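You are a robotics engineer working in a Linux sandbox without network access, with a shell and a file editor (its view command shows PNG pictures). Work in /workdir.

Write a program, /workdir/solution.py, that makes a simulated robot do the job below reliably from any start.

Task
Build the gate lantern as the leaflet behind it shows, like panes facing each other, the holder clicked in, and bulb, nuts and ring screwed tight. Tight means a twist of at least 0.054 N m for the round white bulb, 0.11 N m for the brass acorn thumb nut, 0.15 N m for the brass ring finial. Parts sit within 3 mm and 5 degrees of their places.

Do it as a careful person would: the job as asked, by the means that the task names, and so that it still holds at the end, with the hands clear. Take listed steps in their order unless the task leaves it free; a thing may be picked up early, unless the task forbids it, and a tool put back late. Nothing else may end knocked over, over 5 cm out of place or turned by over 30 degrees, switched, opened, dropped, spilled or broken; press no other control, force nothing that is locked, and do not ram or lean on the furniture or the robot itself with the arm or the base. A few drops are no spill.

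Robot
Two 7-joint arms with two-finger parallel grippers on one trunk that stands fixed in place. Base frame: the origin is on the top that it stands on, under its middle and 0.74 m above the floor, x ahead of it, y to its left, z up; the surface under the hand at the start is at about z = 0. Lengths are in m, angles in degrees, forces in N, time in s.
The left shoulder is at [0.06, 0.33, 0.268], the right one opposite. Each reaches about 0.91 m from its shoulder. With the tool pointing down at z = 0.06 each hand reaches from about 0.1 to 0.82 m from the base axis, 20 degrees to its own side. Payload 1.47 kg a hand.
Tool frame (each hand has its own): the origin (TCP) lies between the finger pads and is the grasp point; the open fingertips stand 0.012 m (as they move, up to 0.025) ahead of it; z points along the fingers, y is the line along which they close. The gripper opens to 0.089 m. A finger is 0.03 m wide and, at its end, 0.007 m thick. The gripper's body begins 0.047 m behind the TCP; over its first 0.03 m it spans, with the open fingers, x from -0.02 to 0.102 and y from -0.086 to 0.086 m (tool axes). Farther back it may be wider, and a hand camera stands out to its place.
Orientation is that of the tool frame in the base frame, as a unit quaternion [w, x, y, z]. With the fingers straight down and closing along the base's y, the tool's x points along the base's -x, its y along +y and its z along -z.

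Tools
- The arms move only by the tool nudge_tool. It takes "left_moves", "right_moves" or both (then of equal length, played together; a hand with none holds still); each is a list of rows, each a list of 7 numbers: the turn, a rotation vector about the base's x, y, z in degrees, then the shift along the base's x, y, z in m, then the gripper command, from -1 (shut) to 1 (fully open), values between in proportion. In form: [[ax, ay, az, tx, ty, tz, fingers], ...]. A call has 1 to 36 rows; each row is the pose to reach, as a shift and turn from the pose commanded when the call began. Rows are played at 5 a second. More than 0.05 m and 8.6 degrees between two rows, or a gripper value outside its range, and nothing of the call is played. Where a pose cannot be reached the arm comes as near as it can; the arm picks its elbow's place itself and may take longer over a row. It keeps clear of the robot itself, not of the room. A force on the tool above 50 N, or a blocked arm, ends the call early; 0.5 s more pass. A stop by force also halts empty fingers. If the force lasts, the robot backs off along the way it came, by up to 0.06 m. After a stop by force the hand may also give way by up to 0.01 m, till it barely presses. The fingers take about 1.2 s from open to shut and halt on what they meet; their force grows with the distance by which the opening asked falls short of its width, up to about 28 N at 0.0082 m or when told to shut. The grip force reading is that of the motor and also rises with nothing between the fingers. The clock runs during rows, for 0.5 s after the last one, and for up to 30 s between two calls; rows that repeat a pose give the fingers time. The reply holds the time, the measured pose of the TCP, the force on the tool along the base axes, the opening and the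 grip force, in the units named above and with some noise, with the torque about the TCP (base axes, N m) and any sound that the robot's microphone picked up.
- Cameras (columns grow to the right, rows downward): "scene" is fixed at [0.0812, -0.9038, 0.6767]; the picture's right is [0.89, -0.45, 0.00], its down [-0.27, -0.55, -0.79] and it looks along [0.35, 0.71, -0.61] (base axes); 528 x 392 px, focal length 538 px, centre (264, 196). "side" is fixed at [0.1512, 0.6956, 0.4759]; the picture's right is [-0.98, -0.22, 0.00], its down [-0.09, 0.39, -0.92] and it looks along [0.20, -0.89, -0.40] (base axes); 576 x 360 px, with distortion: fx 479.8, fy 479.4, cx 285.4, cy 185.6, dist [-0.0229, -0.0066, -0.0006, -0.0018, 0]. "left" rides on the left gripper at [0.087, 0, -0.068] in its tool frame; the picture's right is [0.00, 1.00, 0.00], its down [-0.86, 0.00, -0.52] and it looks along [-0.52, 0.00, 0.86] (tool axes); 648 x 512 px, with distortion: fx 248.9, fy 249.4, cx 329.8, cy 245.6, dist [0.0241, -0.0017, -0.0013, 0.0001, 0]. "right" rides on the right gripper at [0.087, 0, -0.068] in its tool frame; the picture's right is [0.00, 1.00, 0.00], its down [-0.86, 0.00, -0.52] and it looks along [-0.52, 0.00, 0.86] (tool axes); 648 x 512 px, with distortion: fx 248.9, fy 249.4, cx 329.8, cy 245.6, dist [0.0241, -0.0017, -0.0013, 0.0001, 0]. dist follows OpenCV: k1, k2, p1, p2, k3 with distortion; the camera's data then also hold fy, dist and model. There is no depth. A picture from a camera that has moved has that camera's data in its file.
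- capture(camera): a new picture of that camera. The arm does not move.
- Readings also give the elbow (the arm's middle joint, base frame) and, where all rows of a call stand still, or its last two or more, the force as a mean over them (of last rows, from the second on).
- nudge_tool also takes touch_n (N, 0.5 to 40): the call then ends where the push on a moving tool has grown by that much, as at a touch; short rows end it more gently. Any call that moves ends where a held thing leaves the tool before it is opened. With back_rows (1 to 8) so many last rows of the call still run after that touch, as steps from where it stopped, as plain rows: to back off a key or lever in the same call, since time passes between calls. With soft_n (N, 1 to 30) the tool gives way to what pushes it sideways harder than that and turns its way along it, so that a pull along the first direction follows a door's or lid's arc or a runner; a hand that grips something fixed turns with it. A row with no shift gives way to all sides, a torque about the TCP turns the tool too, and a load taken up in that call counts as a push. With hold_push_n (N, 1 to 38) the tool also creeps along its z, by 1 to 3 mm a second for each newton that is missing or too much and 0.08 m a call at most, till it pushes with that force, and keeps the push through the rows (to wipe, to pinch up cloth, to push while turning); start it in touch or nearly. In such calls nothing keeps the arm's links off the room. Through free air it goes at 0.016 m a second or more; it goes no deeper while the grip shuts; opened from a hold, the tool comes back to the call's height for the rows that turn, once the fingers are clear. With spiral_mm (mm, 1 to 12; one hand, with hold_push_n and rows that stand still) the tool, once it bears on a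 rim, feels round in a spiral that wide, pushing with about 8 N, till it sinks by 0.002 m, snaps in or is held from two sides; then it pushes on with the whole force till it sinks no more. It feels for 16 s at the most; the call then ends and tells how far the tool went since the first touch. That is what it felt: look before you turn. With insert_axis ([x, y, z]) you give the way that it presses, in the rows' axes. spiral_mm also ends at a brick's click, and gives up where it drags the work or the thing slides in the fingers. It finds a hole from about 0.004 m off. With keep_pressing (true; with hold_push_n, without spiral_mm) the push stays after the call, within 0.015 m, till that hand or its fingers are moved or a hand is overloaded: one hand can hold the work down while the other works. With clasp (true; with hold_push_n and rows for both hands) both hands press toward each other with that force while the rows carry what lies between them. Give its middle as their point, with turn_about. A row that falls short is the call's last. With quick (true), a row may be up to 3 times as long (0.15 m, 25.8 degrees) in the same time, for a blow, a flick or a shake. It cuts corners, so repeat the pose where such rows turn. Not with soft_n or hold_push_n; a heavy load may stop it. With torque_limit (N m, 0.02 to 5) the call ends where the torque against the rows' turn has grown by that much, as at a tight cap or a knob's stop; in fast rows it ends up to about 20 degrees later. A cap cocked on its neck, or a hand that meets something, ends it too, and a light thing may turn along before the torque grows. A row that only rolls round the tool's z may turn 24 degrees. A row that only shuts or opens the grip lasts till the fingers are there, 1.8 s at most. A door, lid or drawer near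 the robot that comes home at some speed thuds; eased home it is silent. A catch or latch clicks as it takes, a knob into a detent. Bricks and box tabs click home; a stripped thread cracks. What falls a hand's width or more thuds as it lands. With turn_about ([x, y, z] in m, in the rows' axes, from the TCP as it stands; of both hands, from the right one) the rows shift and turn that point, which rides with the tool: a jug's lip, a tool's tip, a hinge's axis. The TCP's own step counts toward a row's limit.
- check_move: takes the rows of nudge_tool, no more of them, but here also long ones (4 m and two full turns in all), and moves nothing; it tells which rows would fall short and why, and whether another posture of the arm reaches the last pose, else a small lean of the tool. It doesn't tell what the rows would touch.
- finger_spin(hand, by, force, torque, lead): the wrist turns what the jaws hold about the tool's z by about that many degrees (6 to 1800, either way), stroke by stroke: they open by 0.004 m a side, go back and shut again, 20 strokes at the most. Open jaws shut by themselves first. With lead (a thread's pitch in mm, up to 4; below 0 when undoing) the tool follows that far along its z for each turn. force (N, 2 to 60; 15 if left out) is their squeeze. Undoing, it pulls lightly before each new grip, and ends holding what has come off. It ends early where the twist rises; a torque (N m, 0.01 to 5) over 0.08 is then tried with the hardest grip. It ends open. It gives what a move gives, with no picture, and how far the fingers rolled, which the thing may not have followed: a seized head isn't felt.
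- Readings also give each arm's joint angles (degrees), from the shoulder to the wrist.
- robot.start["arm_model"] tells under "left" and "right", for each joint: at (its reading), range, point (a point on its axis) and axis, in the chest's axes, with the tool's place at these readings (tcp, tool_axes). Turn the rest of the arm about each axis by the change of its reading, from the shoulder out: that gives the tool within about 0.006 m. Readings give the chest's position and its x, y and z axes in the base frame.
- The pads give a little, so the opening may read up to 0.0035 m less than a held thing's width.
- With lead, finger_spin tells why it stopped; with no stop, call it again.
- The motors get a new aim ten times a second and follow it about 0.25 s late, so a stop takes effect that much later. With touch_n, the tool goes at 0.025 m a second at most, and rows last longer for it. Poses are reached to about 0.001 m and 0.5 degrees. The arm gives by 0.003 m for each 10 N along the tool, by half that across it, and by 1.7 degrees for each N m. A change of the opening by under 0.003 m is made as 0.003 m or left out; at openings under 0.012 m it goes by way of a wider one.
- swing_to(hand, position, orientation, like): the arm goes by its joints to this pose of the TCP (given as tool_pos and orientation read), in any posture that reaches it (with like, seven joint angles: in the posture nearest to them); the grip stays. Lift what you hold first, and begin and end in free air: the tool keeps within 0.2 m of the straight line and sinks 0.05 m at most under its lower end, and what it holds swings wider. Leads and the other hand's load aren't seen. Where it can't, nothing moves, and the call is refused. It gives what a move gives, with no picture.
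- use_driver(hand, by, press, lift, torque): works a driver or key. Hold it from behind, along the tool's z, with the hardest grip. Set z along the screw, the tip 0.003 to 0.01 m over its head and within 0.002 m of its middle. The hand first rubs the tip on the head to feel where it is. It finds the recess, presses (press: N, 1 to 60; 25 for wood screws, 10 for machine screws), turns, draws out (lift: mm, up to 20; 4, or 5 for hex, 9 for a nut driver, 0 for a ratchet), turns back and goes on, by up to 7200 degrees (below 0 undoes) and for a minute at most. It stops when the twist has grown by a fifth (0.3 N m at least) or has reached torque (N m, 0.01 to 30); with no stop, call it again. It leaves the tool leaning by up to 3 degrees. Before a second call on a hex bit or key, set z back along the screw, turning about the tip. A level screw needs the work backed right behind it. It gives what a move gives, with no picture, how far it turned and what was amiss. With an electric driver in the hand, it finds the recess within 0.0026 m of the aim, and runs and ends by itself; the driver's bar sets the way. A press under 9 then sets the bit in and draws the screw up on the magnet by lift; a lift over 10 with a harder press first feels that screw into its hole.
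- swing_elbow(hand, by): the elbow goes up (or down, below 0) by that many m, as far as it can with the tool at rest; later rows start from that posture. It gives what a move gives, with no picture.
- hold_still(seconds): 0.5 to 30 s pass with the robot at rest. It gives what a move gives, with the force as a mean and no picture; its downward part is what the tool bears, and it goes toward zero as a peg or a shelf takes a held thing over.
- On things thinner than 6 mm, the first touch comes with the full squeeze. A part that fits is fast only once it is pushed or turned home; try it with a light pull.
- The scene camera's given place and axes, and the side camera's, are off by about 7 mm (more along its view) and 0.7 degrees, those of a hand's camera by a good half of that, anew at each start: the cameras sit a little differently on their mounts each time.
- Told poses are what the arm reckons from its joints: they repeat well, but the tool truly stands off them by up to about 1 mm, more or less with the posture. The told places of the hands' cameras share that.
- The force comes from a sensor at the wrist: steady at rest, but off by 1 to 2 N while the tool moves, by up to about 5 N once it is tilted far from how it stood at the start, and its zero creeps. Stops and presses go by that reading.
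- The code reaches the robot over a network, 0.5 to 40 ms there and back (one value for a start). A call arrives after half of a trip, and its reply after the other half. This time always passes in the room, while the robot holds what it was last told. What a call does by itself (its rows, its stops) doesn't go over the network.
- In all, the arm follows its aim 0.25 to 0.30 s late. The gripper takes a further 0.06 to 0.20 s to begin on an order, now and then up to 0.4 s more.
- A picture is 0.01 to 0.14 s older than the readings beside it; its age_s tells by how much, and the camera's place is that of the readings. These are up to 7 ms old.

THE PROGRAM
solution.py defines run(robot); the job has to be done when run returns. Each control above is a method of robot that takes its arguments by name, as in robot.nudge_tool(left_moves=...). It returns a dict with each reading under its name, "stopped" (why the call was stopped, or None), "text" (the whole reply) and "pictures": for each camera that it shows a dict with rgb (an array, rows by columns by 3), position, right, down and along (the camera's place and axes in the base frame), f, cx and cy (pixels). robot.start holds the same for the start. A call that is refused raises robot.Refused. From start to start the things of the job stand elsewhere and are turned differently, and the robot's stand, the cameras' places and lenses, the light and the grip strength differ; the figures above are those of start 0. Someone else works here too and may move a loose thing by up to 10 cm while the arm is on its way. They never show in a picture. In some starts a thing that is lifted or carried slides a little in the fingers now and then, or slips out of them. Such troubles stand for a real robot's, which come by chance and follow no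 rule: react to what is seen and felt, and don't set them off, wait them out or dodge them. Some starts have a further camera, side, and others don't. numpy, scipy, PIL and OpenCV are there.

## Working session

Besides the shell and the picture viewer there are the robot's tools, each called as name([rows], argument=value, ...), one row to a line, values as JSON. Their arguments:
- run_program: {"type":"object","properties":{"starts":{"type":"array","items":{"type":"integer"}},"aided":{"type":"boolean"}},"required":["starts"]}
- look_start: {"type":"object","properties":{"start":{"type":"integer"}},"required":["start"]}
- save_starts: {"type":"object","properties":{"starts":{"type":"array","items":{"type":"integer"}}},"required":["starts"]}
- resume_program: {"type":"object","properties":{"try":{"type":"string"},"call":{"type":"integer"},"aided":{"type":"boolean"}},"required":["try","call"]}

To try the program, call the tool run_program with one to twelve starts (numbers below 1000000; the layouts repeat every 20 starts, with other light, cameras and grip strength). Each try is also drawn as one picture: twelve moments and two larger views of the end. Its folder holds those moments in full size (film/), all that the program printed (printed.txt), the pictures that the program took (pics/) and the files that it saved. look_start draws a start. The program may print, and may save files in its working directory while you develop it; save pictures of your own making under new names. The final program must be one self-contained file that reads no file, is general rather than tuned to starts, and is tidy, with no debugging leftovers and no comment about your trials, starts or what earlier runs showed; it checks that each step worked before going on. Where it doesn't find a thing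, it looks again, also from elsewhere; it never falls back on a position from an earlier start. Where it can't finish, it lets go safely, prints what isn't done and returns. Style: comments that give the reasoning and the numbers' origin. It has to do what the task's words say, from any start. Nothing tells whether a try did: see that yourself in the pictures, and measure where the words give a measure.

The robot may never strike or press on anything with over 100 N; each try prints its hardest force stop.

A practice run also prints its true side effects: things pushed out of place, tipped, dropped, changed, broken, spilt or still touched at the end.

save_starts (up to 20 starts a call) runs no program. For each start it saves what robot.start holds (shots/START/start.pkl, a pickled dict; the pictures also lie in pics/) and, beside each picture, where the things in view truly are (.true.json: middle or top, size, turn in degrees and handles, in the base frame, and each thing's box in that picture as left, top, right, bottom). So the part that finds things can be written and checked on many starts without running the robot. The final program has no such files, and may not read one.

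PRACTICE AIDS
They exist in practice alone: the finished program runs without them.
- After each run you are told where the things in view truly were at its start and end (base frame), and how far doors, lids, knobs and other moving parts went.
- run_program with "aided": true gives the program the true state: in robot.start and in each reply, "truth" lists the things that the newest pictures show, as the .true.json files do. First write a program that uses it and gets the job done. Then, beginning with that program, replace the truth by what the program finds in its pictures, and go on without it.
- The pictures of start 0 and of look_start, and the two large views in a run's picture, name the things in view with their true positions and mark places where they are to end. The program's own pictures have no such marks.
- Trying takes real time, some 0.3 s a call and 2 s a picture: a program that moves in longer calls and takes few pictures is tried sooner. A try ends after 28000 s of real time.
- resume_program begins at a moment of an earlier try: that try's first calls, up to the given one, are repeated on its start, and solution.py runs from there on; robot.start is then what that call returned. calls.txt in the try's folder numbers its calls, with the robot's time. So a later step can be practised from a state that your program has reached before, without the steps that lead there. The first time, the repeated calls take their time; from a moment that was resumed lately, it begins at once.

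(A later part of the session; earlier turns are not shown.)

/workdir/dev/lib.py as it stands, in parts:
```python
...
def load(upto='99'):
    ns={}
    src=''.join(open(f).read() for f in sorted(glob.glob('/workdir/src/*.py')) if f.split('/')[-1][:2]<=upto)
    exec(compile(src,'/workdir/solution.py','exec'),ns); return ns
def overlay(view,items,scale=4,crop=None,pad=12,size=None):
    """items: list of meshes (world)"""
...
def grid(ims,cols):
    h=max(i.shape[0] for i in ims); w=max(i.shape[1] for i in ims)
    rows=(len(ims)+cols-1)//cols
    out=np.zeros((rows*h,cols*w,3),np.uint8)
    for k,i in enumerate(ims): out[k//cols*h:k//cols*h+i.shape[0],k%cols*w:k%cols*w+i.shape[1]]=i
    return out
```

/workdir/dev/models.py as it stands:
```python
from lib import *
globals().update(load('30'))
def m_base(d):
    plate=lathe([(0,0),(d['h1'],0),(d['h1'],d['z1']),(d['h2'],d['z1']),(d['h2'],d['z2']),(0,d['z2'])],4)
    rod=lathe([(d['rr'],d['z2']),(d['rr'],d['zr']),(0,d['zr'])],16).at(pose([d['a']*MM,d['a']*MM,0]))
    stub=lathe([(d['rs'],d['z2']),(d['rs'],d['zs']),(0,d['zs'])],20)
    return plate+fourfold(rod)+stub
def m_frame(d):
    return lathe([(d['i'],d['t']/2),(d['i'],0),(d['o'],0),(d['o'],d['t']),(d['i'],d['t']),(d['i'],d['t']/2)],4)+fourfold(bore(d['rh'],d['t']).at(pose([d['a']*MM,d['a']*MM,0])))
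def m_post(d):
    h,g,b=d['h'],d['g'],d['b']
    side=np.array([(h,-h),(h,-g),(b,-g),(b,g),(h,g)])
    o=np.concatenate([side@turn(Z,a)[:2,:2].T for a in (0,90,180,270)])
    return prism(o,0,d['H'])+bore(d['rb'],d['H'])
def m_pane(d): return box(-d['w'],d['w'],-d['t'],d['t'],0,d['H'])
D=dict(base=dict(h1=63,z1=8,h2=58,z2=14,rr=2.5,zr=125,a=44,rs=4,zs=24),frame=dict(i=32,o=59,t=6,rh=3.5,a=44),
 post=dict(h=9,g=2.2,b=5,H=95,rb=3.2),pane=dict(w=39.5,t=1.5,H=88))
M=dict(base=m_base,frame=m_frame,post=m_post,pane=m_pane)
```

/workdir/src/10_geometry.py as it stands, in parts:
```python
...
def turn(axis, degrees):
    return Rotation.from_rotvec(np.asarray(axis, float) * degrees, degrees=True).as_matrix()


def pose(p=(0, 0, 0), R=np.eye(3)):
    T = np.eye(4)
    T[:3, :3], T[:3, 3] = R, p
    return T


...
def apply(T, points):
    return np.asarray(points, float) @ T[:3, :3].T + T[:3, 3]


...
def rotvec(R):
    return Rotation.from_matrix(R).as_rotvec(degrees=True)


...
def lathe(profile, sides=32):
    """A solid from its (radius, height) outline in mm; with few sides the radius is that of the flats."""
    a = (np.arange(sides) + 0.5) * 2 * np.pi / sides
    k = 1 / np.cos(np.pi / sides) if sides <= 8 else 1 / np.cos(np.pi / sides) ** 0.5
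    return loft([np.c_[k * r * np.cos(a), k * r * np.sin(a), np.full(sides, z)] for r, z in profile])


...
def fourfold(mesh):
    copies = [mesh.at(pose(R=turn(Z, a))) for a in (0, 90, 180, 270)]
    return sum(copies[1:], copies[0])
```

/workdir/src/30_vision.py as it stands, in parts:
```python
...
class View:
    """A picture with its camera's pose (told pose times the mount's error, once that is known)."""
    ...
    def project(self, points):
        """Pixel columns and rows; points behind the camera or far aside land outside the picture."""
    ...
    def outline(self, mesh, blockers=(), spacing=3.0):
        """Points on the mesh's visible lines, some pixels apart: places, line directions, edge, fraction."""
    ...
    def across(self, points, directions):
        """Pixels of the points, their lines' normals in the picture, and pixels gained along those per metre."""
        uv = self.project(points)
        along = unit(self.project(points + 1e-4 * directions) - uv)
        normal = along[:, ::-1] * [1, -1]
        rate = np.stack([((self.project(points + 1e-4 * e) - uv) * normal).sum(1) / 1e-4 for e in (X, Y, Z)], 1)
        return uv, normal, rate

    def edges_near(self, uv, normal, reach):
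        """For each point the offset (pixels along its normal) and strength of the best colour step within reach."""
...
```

View /workdir/v/a.png

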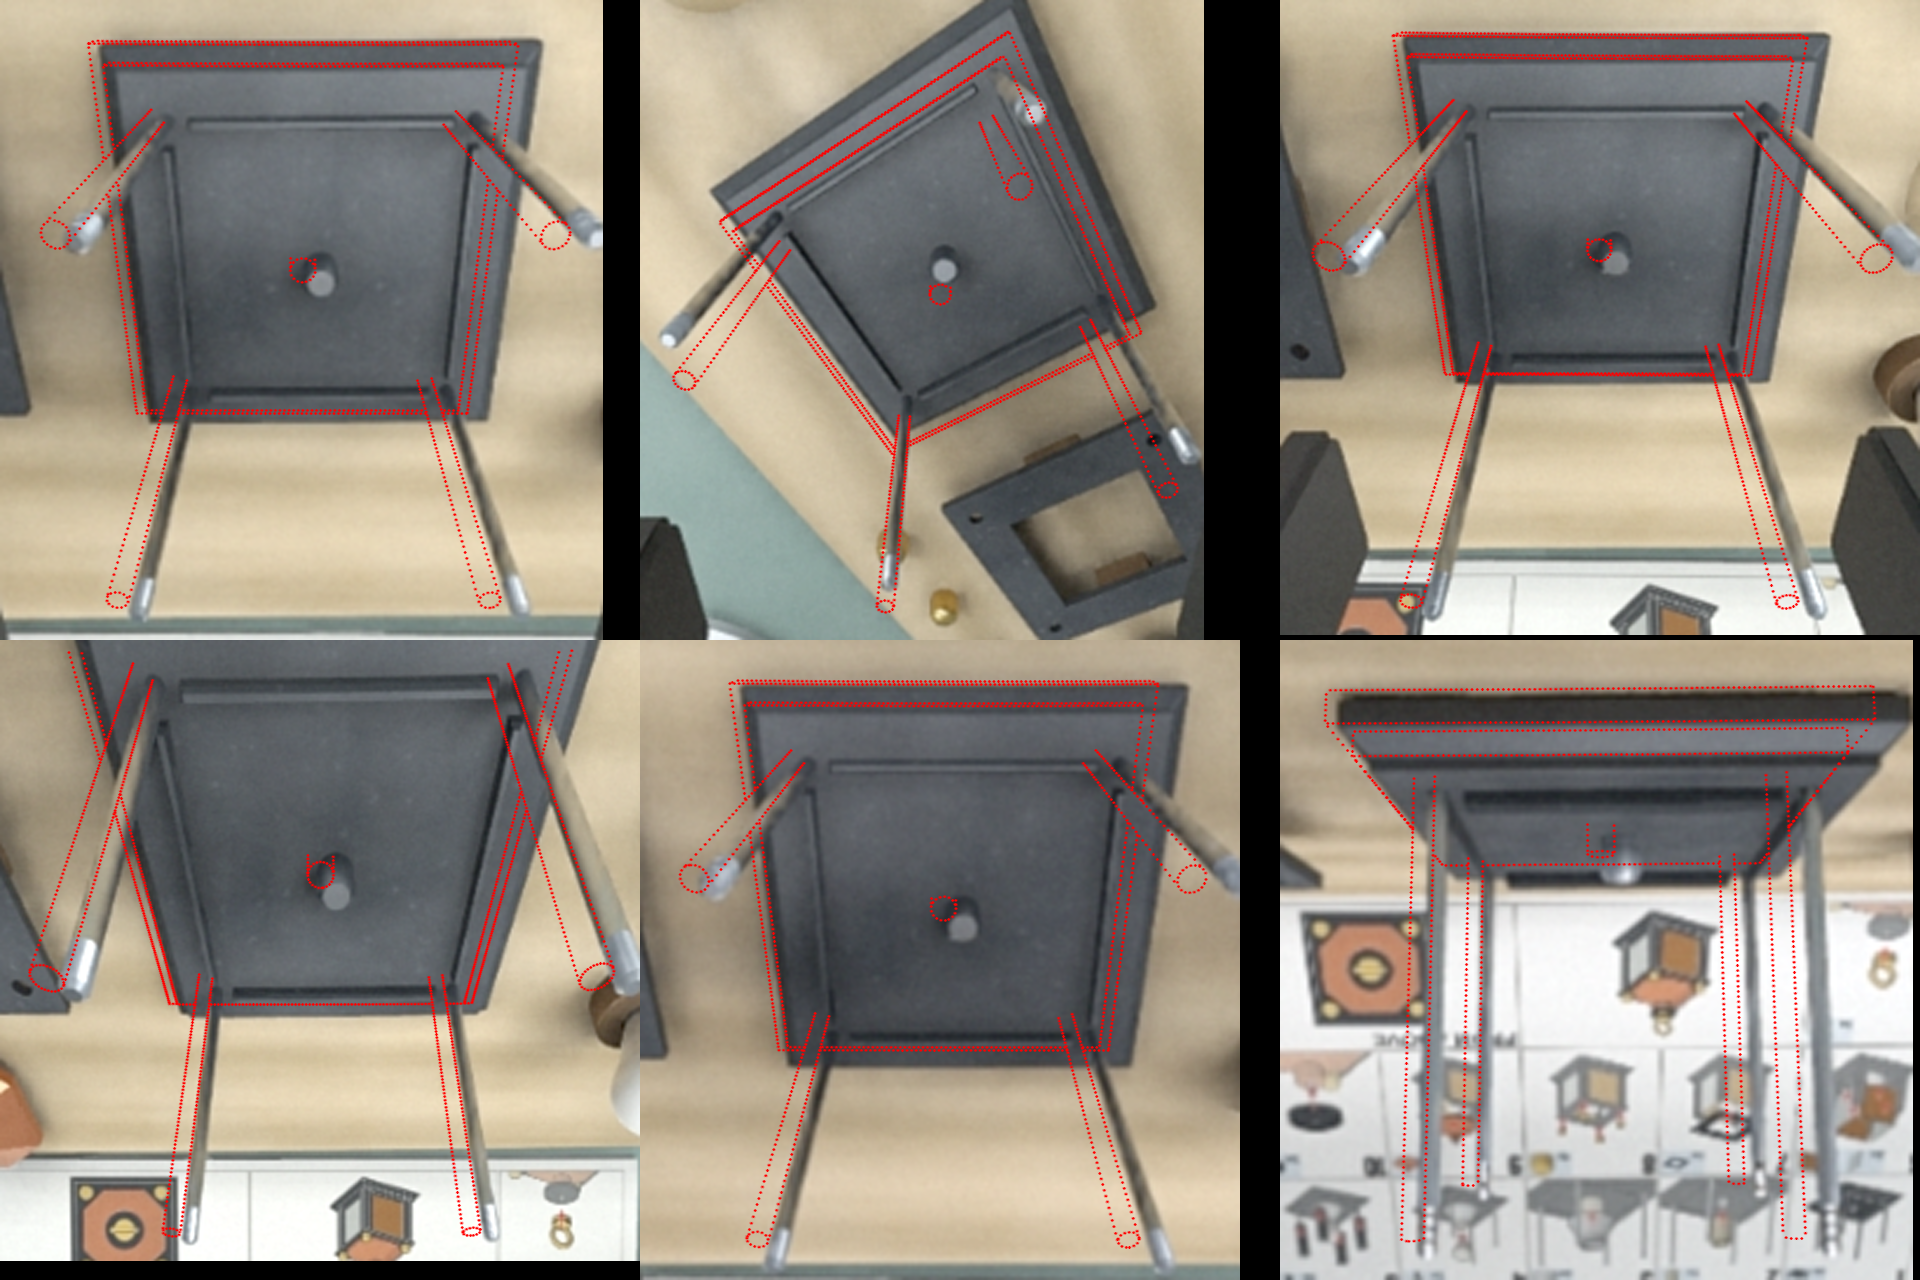

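```bash
cd /workdir/dev; cat > ba.py <<'E'
from models import *
import scipy.sparse as sp
def mask_open(v):
    m=np.ones(v.free.shape,np.uint8)
    cv2.fillPoly(m,[np.array([(195,275),(245,280),(250,345),(190,512),(0,512),(0,420),(110,370)]),np.array([(415,280),(470,275),(550,370),(648,420),(648,512),(460,512),(410,345)])],0)
    m[425:]=0; v.free=m>0
def twist(x): return pose(x[:3]*MM,Rotation.from_rotvec(x[3:],degrees=True).as_matrix())
def bundle(shots,objs,D,M,free,mounts,vd=None,reaches=(8,6,4,3,2,2,2),mount_free=True,vs=(0.3,0.03),maxd=0.33,verbose=True,hold_mount_z=False):
    """objs: list of dict(kind,T,sig[6], views optional)"""
    views=[View(s['pic']) for s in shots]
    for v,s in zip(views,shots):
        if s.get('w',0.089)>0.085: mask_open(v)
    if vd is None: vd=np.zeros((len(views),6))
    dims=[(k,n) for k in free for n in free[k]]
    hands=['left','right']
    od=np.zeros((len(objs),6))
    N=12+6*len(views)+6*len(objs)+len(dims)
    for reach in reaches:
        meshes={k:M[k](D[k]) for k in {o['kind'] for o in objs}}
        dm={}
        for k,n in dims:
            d=dict(D[k]); d[n]+=0.002; dm[k,n]=(M[k](d).ends-meshes[k].ends)/0.002
        world=[meshes[o['kind']].at(o['T']) for o in objs]
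        A=np.zeros((N,N)); b=np.zeros(N); stat={}
        for vi,(v,s) in enumerate(zip(views,shots)):
            hi=hands.index(s['hand'])
            v.T=v.told@twist(mounts[s['hand']])@twist(vd[vi])
            for oi,o in enumerate(objs):
                if 'views' in o and vi not in o['views']: continue
                if np.linalg.norm(o['T'][:3,3]-v.eye)>maxd: continue
                P,dr,e,t=v.outline(world[oi],[w for j,w in enumerate(world) if j!=oi and ('views' not in objs[j] or vi in objs[j]['views'])],spacing=2.5)
                if len(P)<5: continue
                uv,n,rate=v.across(P,dr); off,st=v.edges_near(uv,n,reach)
                w=np.clip((st-3)/25,0,1)**2/(1+(off/(0.25*reach))**2)**2/0.3**2/4
                J=np.zeros((len(P),N))
                rc=rate@v.T[:3,:3]; pc=apply(inv(v.T),P)
                jc=-np.c_[rc*MM,np.cross(pc,rc)*np.pi/180]
                J[:,6*hi:6*hi+6]=jc; J[:,12+6*vi:18+6*vi]=jc
                c=12+6*len(views)+6*oi
                J[:,c:c+6]=np.c_[rate*MM,np.cross(P-o['T'][:3,3],rate)*np.pi/180]
                for di,(k,nm) in enumerate(dims):
                    if k==o['kind']:
                        de=dm[k,nm][e]; dx=(de[:,0]*(1-t[:,None])+de[:,1]*t[:,None])@o['T'][:3,:3].T
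                        J[:,N-len(dims)+di]=(dx*rate).sum(1)
                use=np.flatnonzero(np.abs(J).sum(0)>0); Ju=J[:,use]
                A[np.ix_(use,use)]+=Ju.T@(Ju*w[:,None]); b[use]+=Ju.T@(w*off)
                stat.setdefault(o['kind'],[]).append(off[st>20])
        sig=np.concatenate([np.tile([4,4,4,.5,.5,.5],2)*(1 if mount_free else 1e-4),np.tile([vs[0]]*3+[vs[1]]*3,len(views))]+[np.array(o['sig'],float)+1e-4 for o in objs]+[np.full(len(dims),1.0)])
        cur=np.concatenate([mounts['left']*mount_free,mounts['right']*mount_free,vd.ravel(),od.ravel(),np.zeros(len(dims))])
        x=np.linalg.solve(A+np.diag(sig**-2.),b-cur/sig**2)
        mounts['left']+=x[:6]; mounts['right']+=x[6:12]; vd+=x[12:12+6*len(views)].reshape(-1,6)
        dx=x[12+6*len(views):N-len(dims)].reshape(-1,6); od+=dx
        for o,d in zip(objs,dx):
            tw=twist(d); o['T']=pose(o['T'][:3,3]+tw[:3,3],tw[:3,:3]@o['T'][:3,:3])
        for (k,n),d in zip(dims,x[N-len(dims):]): D[k][n]+=d
    if verbose:
        print({k:round(float(np.median(np.abs(np.concatenate(v)))),2) for k,v in stat.items()})
        for h in hands: print(h,mounts[h].round(2))
        for k in free: print(k,{n:round(float(x),2) for n,x in D[k].items()})
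        for o in objs: print(o['kind'],(o['T'][:3,3]*1000).round(2),rotvec(o['T'][:3,:3]).round(2))
    for vi,(v,s) in enumerate(zip(views,shots)): v.T=v.told@twist(mounts[s['hand']])@twist(vd[vi])
    return views,vd
E
cat > t2.py <<'E'
from ba import *
import time
S=pickle.load(open('ex0.pkl','rb'))
fix=[0]*6
objs=[dict(kind='base',T=pose([0.345,-0.155,0.012]),sig=[5,5,0,0,0,1]),dict(kind='frame',T=pose([0.345,-0.32,0.028]),sig=[1,1,0,0,0,0.3])]
objs+=[dict(kind='post',T=pose([0.255+0.07*i,0.055,0.012]),sig=[1,1,0,0,0,0.3]) for i in range(4)]
objs+=[dict(kind='pane',T=pose([0.255+0.07*i,0.145,0.012],turn(Z,90)),sig=[1,1,0,0,0,0.3]) for i in range(4)]
mounts=dict(left=np.zeros(6),right=np.zeros(6))
D['base'].update(h1=64,z1=8,h2=59,z2=18,zs=30,zr=128)
t=time.time()
V,vd=bundle(S,objs,D,M,{},mounts,reaches=(8,8,5),verbose=False)
V,vd=bundle(S,objs,D,M,{k:[n for n in D[k]] for k in D},mounts,vd,reaches=(4,4,3,3,2,2,2))
print(time.time()-t); print(vd[:,:3].round(1).T)
pickle.dump((mounts,vd,D),open('cal0.pkl','wb'))
ims=[overlay(V[i],[m_base(D['base']).at(objs[0]['T'])],size=640) for i in (2,8,36)]
ims+=[overlay(V[11],[m_frame(D['frame']).at(objs[1]['T'])],size=640),overlay(V[29],[m_post(D['post']).at(objs[2]['T'])],size=640),overlay(V[34],[m_pane(D['pane']).at(objs[6]['T'])],size=640)]
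cv2.imwrite('../v/a.png',grid(ims,3))
E
python3 t2.py
```

```text
{'base': 0.75, 'frame': 0.32, 'post': 0.42, 'pane': 0.37}
left [-1.38  1.37  1.93  0.36  0.15 -0.08]
right [-0.59  1.5  -1.23  0.08  0.06  0.01]
base {'h1': 64.73, 'z1': 8.98, 'h2': 59.6, 'z2': 18.26, 'rr': 2.29, 'zr': 127.54, 'a': 44.72, 'rs': 3.73, 'zs': 31.64}
frame {'i': 33.73, 'o': 58.88, 't': 5.5, 'rh': 3.24, 'a': 45.57}
post {'h': 9.02, 'g': 2.03, 'b': 5.55, 'H': 94.89, 'rb': 2.76}
pane {'w': 39.85, 't': 1.43, 'H': 87.33}
base [ 346.68 -155.15   12.  ] [-0.   -0.    0.37]
frame [ 344.39 -319.6    28.  ] [ 0.   -0.    0.48]
post [256.33  54.05  12.  ] [-0.    0.    0.76]
post [324.45  54.29  12.  ] [ 0.   -0.    0.59]
post [395.04  54.47  12.  ] [-0.   -0.    0.05]
post [465.36  54.64  12.  ] [0.   0.   0.53]
pane [256.14 144.52  12.  ] [ 0.    0.   90.02]
pane [324.08 145.08  12.  ] [-0.    0.   90.27]
pane [394.63 145.23  12.  ] [ 0.    0.   90.28]
pane [465.13 145.76  12.  ] [ 0.   -0.   90.33]
5.506293058395386
[[-0.6  0.2 -0.8  0.8  0.6  1.4 -0.8 -0.3  0.2 -0.1 -0.3 -1.1  0.8 -0.5
   0.6  0.3  0.   0.2 -0.1 -0.7 -0.   0.4 -0.1  0.5  1.3 -0.5 -0.  -0.4
   0.2 -0.9 -0.8  0.2 -0.4 -0.3 -0.2  0.2  0.7]
 [-0.1 -1.8 -1.   0.4  1.3  0.4 -1.9  0.  -0.2  0.4  0.7  0.7 -0.7  1.3
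   0.3  0.7 -0.4 -0.7  0.8 -0.5 -0.4  0.1  0.3  0.3  0.4 -0.6 -0.1  0.2
   0.8 -0.2 -0.5 -0.3 -0.2  0.  -0.1  0.4 -0.2]
 [ 0.9 -1.1 -0.6 -0.3  0.6  0.6 -0.6  1.1  0.7  0.3 -0.5  0.1 -1.4  0.8
   0.2  0.3 -0.3 -0.3 -0.4 -0.1  0.5  0.1  0.4 -0.2  0.1 -0.  -0.5  0.7
  -0.7  0.1  0.1  0.1 -0.1 -0.1  0.4 -1.   0.3]]
```

View /workdir/v/a.png

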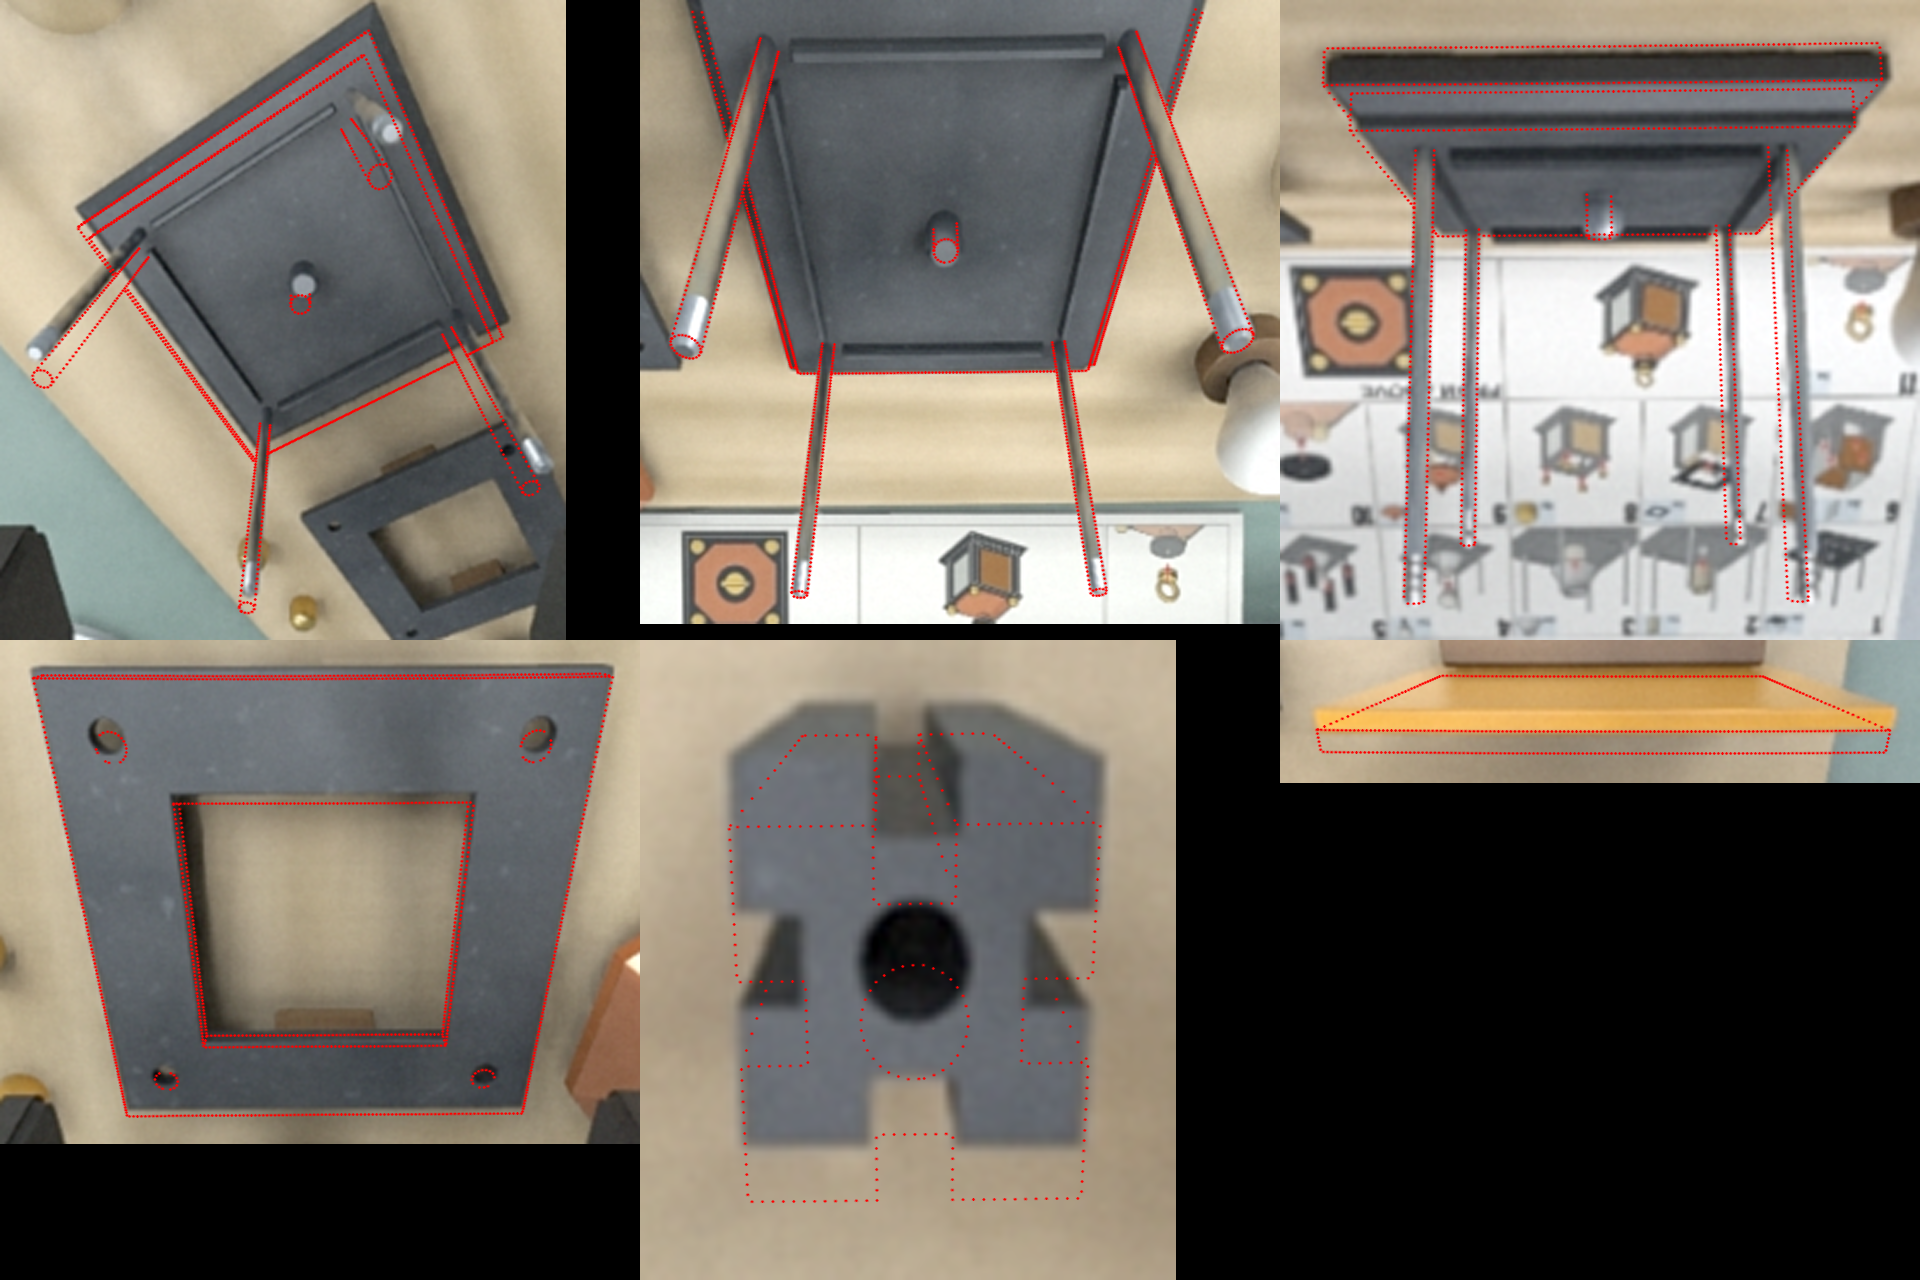

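```bash
cd /workdir/dev; cat > t2.py <<'E'
from ba import *
import time
S=pickle.load(open('ex0.pkl','rb'))
def grad(v):
    gx=cv2.Sobel(cv2.GaussianBlur(v.rgb,(0,0),1.2),cv2.CV_32F,1,0)/8; gy=cv2.Sobel(cv2.GaussianBlur(v.rgb,(0,0),1.2),cv2.CV_32F,0,1)/8
    return gx,gy
def coarse(v,meshes):
    gx,gy=grad(v); P=[];Dr=[]
    for m in meshes:
        p,d,_,_=v.outline(m,spacing=5); P.append(p); Dr.append(d)
    P=np.concatenate(P); Dr=np.concatenate(Dr); uv,n,_=v.across(P,Dr)
    g=np.array([(a,b,c) for a in range(-10,11) for b in range(-10,11) for c in (-6,-3,0,3,6)])*MM
    U=v.project(P[None]+g[:,None]).astype(np.float32)
    r=cv2.remap(gx,U,None,1)*n[None,:,:1]+cv2.remap(gy,U,None,1)*n[None,:,1:]
    r=np.linalg.norm(r,axis=2); sc=(r/(r+10)).mean(1)
    return g[sc.argmax()]/MM, sc.max()
D['base'].update(h1=64,z1=8,h2=59,z2=18,zs=32,zr=128,a=45.5); D['frame'].update(i=34,a=45.5)
ms=[m_base(D['base']).at(pose([0.345,-0.155,0.012])),m_frame(D['frame']).at(pose([0.345,-0.32,0.028]))]
mounts={}
for h,idx in (('right',range(0,8)),('left',range(20,25))):
    A=[];b=[]
    for i in idx:
        v=View(S[i]['pic']); mask_open(v); d,sc=coarse(v,ms); print(i,d,round(sc,2))
        A.append(np.c_[-v.T[:3,:3],np.eye(3)[:,:2]]); b.append(d)
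    x=np.linalg.lstsq(np.vstack(A),np.concatenate(b),rcond=None)[0]; print(x)
    mounts[h]=np.r_[x[:3],0,0,0]
objs=[dict(kind='base',T=pose([0.345,-0.155,0.012]),sig=[1,1,0,0,0,0.1]),dict(kind='frame',T=pose([0.345,-0.32,0.028]),sig=[1,1,0,0,0,0.1])]
objs+=[dict(kind='post',T=pose([0.255+0.07*i,0.055,0.012]),sig=[1,1,0,0,0,0.1]) for i in range(4)]
objs+=[dict(kind='pane',T=pose([0.255+0.07*i,0.145,0.012],turn(Z,90)),sig=[1,1,0,0,0,0.1]) for i in range(4)]
V,vd=bundle(S,objs,D,M,{},mounts,reaches=(6,6,5),verbose=False)
V,vd=bundle(S,objs,D,M,{k:[n for n in D[k]] for k in D},mounts,vd,reaches=(4,4,3,3,2,2,2,2,2))
print(vd[:,:3].round(1).T)
pickle.dump((mounts,vd,D),open('cal0.pkl','wb'))
ims=[overlay(V[i],[m_base(D['base']).at(objs[0]['T'])],size=640) for i in (2,8,36)]
ims+=[overlay(V[11],[m_frame(D['frame']).at(objs[1]['T'])],size=640),overlay(V[29],[m_post(D['post']).at(objs[2]['T'])],size=640),overlay(V[34],[m_pane(D['pane']).at(objs[6]['T'])],size=640)]
cv2.imwrite('../v/a.png',grid(ims,3))
E
python3 t2.py
```

```text
0 [-1.  3.  0.] 0.54
1 [3. 5. 0.] 0.54
2 [7. 5. 0.] 0.55
3 [ 9.  1. -3.] 0.53
4 [ 7. -2.  3.] 0.53
5 [ 9.  1. -3.] 0.5
6 [ 5.  4. -3.] 0.49
7 [ 0.  1. -3.] 0.52
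[-0.35546918  4.24477126  1.24979083  4.5187434   1.2756728 ]
20 [-3.  3.  6.] 0.5
21 [ 1. -1. -6.] 0.49
22 [ 0. -2.  3.] 0.53
23 [ 6. -1.  3.] 0.52
24 [6. 1. 6.] 0.55
[-2.09869392  1.24736513  3.55911362  2.07846334  0.70780795]
{'base': 0.65, 'frame': 0.17, 'post': 0.18, 'pane': 0.21}
left [-1.64  1.59  3.8   0.39  0.05 -0.03]
right [-0.08  2.82 -0.1  -0.24 -0.    0.23]
base {'h1': 65.31, 'z1': 8.63, 'h2': 59.71, 'z2': 17.21, 'rr': 2.29, 'zr': 126.91, 'a': 45.45, 'rs': 3.72, 'zs': 30.85}
frame {'i': 34.02, 'o': 58.77, 't': 5.49, 'rh': 3.61, 'a': 45.85}
post {'h': 8.95, 'g': 2.07, 'b': 5.57, 'H': 94.46, 'rb': 2.78}
pane {'w': 39.45, 't': 1.46, 'H': 87.0}
base [ 344.9  -154.67   12.  ] [-0.   -0.    0.29]
frame [ 345.68 -319.62   28.  ] [ 0.   -0.    0.26]
post [254.71  54.87  12.  ] [ 0.   -0.    0.21]
post [324.62  55.01  12.  ] [-0.   -0.    0.16]
post [394.55  55.15  12.  ] [ 0.    0.   -0.14]
post [464.61  55.31  12.  ] [-0.   -0.    0.07]
pane [254.41 144.76  12.  ] [ 0.   0.  90.1]
pane [324.37 144.89  12.  ] [-0.   -0.   90.18]
pane [394.42 145.08  12.  ] [-0.  -0.  90.1]
pane [464.62 145.46  12.  ] [-0.   -0.   90.13]
[[-0.5 -0.2 -0.5  0.5  1.1  0.3 -0.7 -0.4 -0.2 -0.6 -0.4 -0.2  0.3  0.2
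   0.1  0.1  0.2  0.3  0.2  0.2  0.2 -0.5 -0.2 -0.2 -1.3  0.   0.6  0.3
   0.5  0.3 -0.3 -0.1  0.1 -0.2  0.1 -0.1  0.7]
 [ 0.6 -0.1  0.1  0.8 -0.3  0.9  0.2  0.6 -0.1 -0.4 -0.3  0.2 -0.   0.
  -0.8 -0.8  0.1 -0.4 -0.1 -0.2  0.6  0.2 -0.6 -0.5  0.7 -0.   0.5  0.3
   0.1  0.1 -0.1 -0.7 -0.4  0.1  0.1 -0.2 -0.2]
 [ 0.2 -0.   0.1 -0.1 -0.1 -0.1 -0.4  0.1  0.9  0.1 -0.1  0.4 -0.2 -0.4
  -0.3 -0.1 -0.1  0.2  0.1 -0.1  0.4  0.4  0.1 -0.6  0.  -0.1  0.3  0.2
   0.2  0.   0.  -0.5 -0.3 -0.1  0.4 -1.1  0.8]]
```

View /workdir/v/a.png

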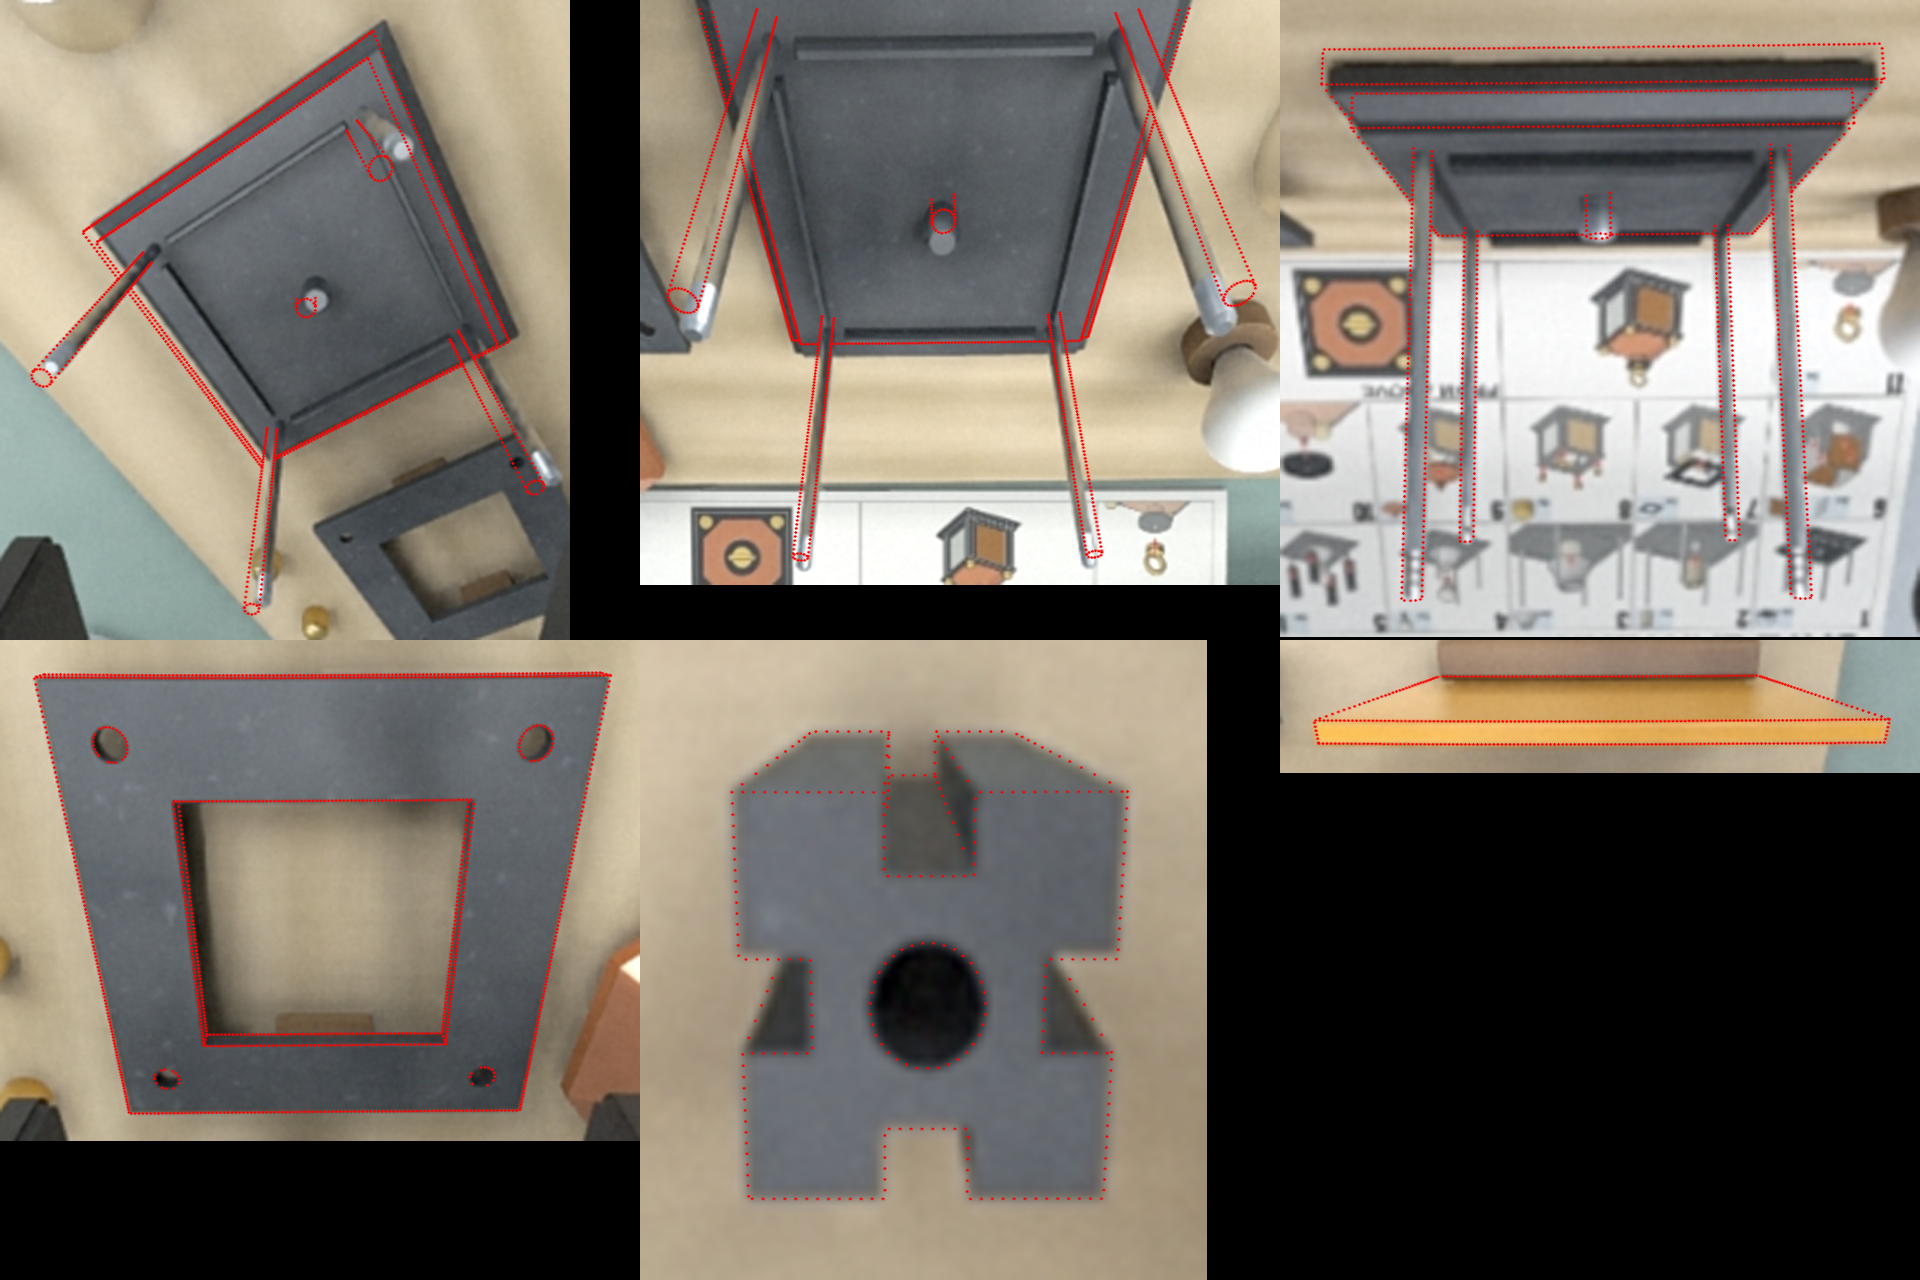

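```bash
cd /workdir/dev; cat >> models.py <<'E'
def m_base(d):
    plate=lathe([(0,0),(d['h1'],0),(d['h1'],d['z1']),(d['h2'],d['z1']),(d['h2'],d['z2']),(0,d['z2'])],4)
    rod=lathe([(d['rr'],d['z2']),(d['rr'],d['zr']-1),(d['rr']-0.7,d['zr']),(0,d['zr'])],16).at(pose([d['a']*MM,d['a']*MM,0]))
    rail=box(d['r0'],d['r1'],-d['rl'],d['rl'],d['z2'],d['rz'])
    stub=lathe([(d['rs'],d['z2']),(d['rs'],d['zs']-1),(d['rs']-0.8,d['zs']),(0,d['zs'])],20)
    return plate+fourfold(rod+rail)+stub
D['base'].update(h1=65,z1=8.5,h2=59.5,z2=17,zs=31,zr=127,a=46,r0=41,r1=43.5,rl=37,rz=21,rs=4.5)
def m_holder(d): return lathe([(0,0),(d['r'],0),(d['r'],d['H']),(d['ri'],d['H']),(d['ri'],d['zi']),(0,d['zi'])])
def m_refl(d): return lathe([(d['ri'],d['z1']),(d['r0']-2,0),(d['r0'],0),(d['r1'],d['z1']),(d['r2'],d['H']),(d['ri'],d['H']),(d['ri'],d['z1'])])
def m_bulb(d):
    a=np.radians(np.linspace(-30,90,9))
    return lathe([(0,0),(3,0),(d['rc'],3),(d['rc'],d['z0']),(d['r1'],d['z1']),(d['r2'],d['z2'])]+[(d['R']*np.cos(t),d['H']-d['R']+d['R']*np.sin(t)) for t in a])
def m_stand(d): return lathe([(d['ri'],0),(d['r'],0),(d['r'],d['H']),(d['ri'],d['H']),(d['ri'],0)])
def m_nut(d): return lathe([(0,0),(d['r'],0),(d['r'],d['z1']),(d['r2'],d['z2']),(d['r3'],d['z3']),(0,d['H'])],24)
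def m_disc(d): return lathe([(d['ri'],d['H']/2),(d['ri'],0),(d['r'],0),(d['r'],d['H']),(d['ri'],d['H']),(d['ri'],d['H']/2)])
def m_roof(d): return lathe([(0,d['z0']),(d['r'],d['z0']),(d['r'],d['z1']),(d['r2'],d['z2']),(0,d['z2'])],8)+lathe([(d['rn'],d['z2']),(d['rn'],d['zn']),(0,d['zn'])],24)+lathe([(d['rs'],d['zn']),(d['rs'],d['H']-1),(d['rs']-.7,d['H']),(0,d['H'])],16)
D.update(holder=dict(r=13,H=45,ri=7.5,zi=28),refl=dict(r0=29.5,r1=17.5,z1=30,r2=17.5,H=40,ri=14),bulb=dict(rc=7,z0=16,r1=9,z1=22,r2=13,z2=34,R=20.5,H=74),stand=dict(r=17,ri=8,H=12),
 nut=dict(r=8.5,z1=11,r2=7.3,z2=14,r3=4.3,z3=16.2,H=17),disc=dict(r=24,H=10,ri=3.5),roof=dict(r=50,z0=6,z1=9,r2=12,z2=42,rn=12,zn=54,rs=2.5,H=69))
M.update(base=m_base,holder=m_holder,refl=m_refl,bulb=m_bulb,stand=m_stand,nut=m_nut,disc=m_disc,roof=m_roof)
E
cat > t3.py <<'E'
from ba import *
S=pickle.load(open('ex0.pkl','rb'))
mounts,vd,D0=pickle.load(open('cal0.pkl','rb')); vd*=0
for k in ('frame','post','pane'): D[k]=D0[k]
mounts['right']=np.array([-0.3,4,1,0,0,0.])
s=[.3,.3,0,0,0,0.05]
objs=[dict(kind='base',T=pose([0.35,-0.155,0.012]),sig=s),dict(kind='frame',T=pose([0.345,-0.32,0.028]),sig=s)]
objs+=[dict(kind='post',T=pose([0.255+0.07*i,0.055,0.012]),sig=s) for i in range(4)]
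objs+=[dict(kind='pane',T=pose([0.255+0.07*i,0.145,0.012],turn(Z,90)),sig=s) for i in range(4)]
V,vd=bundle(S,objs,D,M,{},mounts,reaches=(6,6,5),verbose=False)
V,vd=bundle(S,objs,D,M,{k:list(D[k]) for k in ('base','frame','post','pane')},mounts,vd,reaches=(4,4,3,3,2,2,2,2,2))
print(vd[:,:3].round(1).T)
n0=len(objs)
o2=[dict(kind='holder',T=pose([0.255,-0.03,0.012]),sig=s),dict(kind='refl',T=pose([0.335,-0.02,0.012]),sig=s),dict(kind='bulb',T=pose([0.415,-0.025,0.012]),sig=s),dict(kind='stand',T=pose([0.415,-0.025,0.012]),sig=s),
 dict(kind='nut',T=pose([0.245,-0.28,0.012]),sig=s),dict(kind='nut',T=pose([0.245,-0.335,0.012]),sig=s),dict(kind='disc',T=pose([0.34,-0.445,0.022]),sig=s),dict(kind='roof',T=pose([0.474,-0.364,0.012],turn(Z,-6)),sig=[1,1,0,0,0,1],views=set(range(15)))]
objs+=o2
V,vd=bundle(S,objs,D,M,{k:list(D[k]) for k in ('holder','refl','bulb','stand','nut','disc','roof')},mounts,vd,reaches=(6,6,5,4,4,3,3,2,2,2,2,2),mount_free=False)
pickle.dump((mounts,vd,D),open('cal1.pkl','wb'))
W=[M[o['kind']](D[o['kind']]).at(o['T']) for o in objs]
ims=[overlay(V[i],[W[j] for j in js],size=480) for i,js in ((2,[0]),(8,[0]),(36,[0]),(36,[n0]),(36,[n0+1]),(26,[n0+1]),(8,[n0+2,n0+3]),(7,[n0+2,n0+3]),(36,[n0+4]),(17,[n0+6]),(11,[n0+7]),(8,[n0+7]))]
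cv2.imwrite('../v/a.png',grid(ims,4))
E
python3 t3.py | grep -v '^p[oa].. \['
```

```text
{'base': 0.25, 'frame': 0.12, 'post': 0.15, 'pane': 0.21}
left [-1.55  1.55  4.02  0.41  0.07 -0.05]
right [ 0.29  2.42 -0.28 -0.26 -0.12  0.34]
base {'h1': 65.58, 'z1': 8.68, 'h2': 59.41, 'z2': 17.49, 'rr': 2.34, 'zr': 127.26, 'a': 45.93, 'rs': 4.24, 'zs': 31.57, 'r0': 44.33, 'r1': 44.31, 'rl': 37.95, 'rz': 17.82}
frame {'i': 34.02, 'o': 58.78, 't': 5.49, 'rh': 3.57, 'a': 45.87}
post {'h': 8.93, 'g': 2.07, 'b': 5.57, 'H': 94.41, 'rb': 2.78}
pane {'w': 39.41, 't': 1.46, 'H': 86.96}
base [ 350.07 -154.77   12.  ] [ 0.   -0.    0.15]
frame [ 345.52 -319.4    28.  ] [ 0.   -0.    0.14]
[[-0.4 -0.5  0.2  0.5  0.7  0.4 -0.2 -0.2 -0.2 -0.3 -0.1 -0.4  0.  -0.1
  -0.2 -0.   0.1  0.4  0.4 -0.2  0.3 -0.6 -0.4 -0.4  0.4 -0.5  0.5  0.2
   0.5  0.1 -0.5 -0.   0.3 -0.3 -0.2  0.1  0.5]
 [-0.4  0.3  0.7  0.7  0.   0.6  0.4 -0.2 -0.5 -0.4 -0.1  0.4  0.5  0.4
  -0.7 -0.8  0.1 -0.5 -0.3 -0.2  0.4  0.4 -0.3 -0.5 -0.6  0.1  0.6  0.6
   0.2  0.1 -0.1 -0.7 -0.3 -0.1  0.2  0.2 -0.2]
 [ 0.   0.5  0.4  0.2 -0.1  0.1  0.3  0.1 -0.3  0.1 -0.1  0.3 -0.1 -0.1
  -0.4 -0.2 -0.1  0.1 -0.4 -0.2  0.   0.4 -0.2 -0.7 -0.4  0.   0.2  0.3
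   0.1  0.  -0.1 -0.6 -0.3 -0.3  0.3  0.3  0.8]]
{'base': 0.21, 'frame': 0.13, 'holder': 0.23, 'refl': 0.2, 'bulb': 0.15, 'stand': 0.16, 'nut': 0.26, 'post': 0.15, 'roof': 0.44, 'disc': 0.18, 'pane': 0.21}
left [-1.55  1.55  4.02  0.41  0.07 -0.05]
right [ 0.29  2.42 -0.28 -0.26 -0.12  0.34]
holder {'r': 12.99, 'H': 43.41, 'ri': 6.97, 'zi': 26.82}
refl {'r0': 29.11, 'r1': 14.93, 'z1': 31.85, 'r2': 17.09, 'H': 39.6, 'ri': 13.49}
bulb {'rc': 6.25, 'z0': 15.21, 'r1': 8.49, 'z1': 20.41, 'r2': 12.9, 'z2': 32.37, 'R': 20.55, 'H': 73.22}
stand {'r': 17.77, 'ri': 5.7, 'H': 14.62}
nut {'r': 8.31, 'z1': 9.91, 'r2': 6.99, 'z2': 14.23, 'r3': 5.25, 'z3': 15.23, 'H': 17.28}
disc {'r': 23.83, 'H': 7.58, 'ri': 1.84}
roof {'r': 50.95, 'z0': 9.96, 'z1': 10.01, 'r2': 12.67, 'z2': 42.14, 'rn': 13.0, 'zn': 50.55, 'rs': 2.45, 'H': 68.31}
base [ 350.01 -154.77   12.  ] [ 0.   -0.    0.15]
frame [ 345.45 -319.39   28.  ] [ 0.   -0.    0.14]
holder [254.82 -30.1   12.  ] [0. 0. 0.]
refl [334.71 -20.    12.  ] [-0.  0. -0.]
bulb [414.6  -24.79  12.  ] [-0. -0.  0.]
stand [414.67 -24.83  12.  ] [ 0. -0. -0.]
nut [ 245.51 -279.84   12.  ] [ 0. -0.  0.]
nut [ 245.71 -334.76   12.  ] [-0. -0. -0.]
disc [ 340.87 -444.39   22.  ] [ 0. -0.  0.]
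roof [ 474.96 -363.36   12.  ] [-0.   -0.   -6.34]
```

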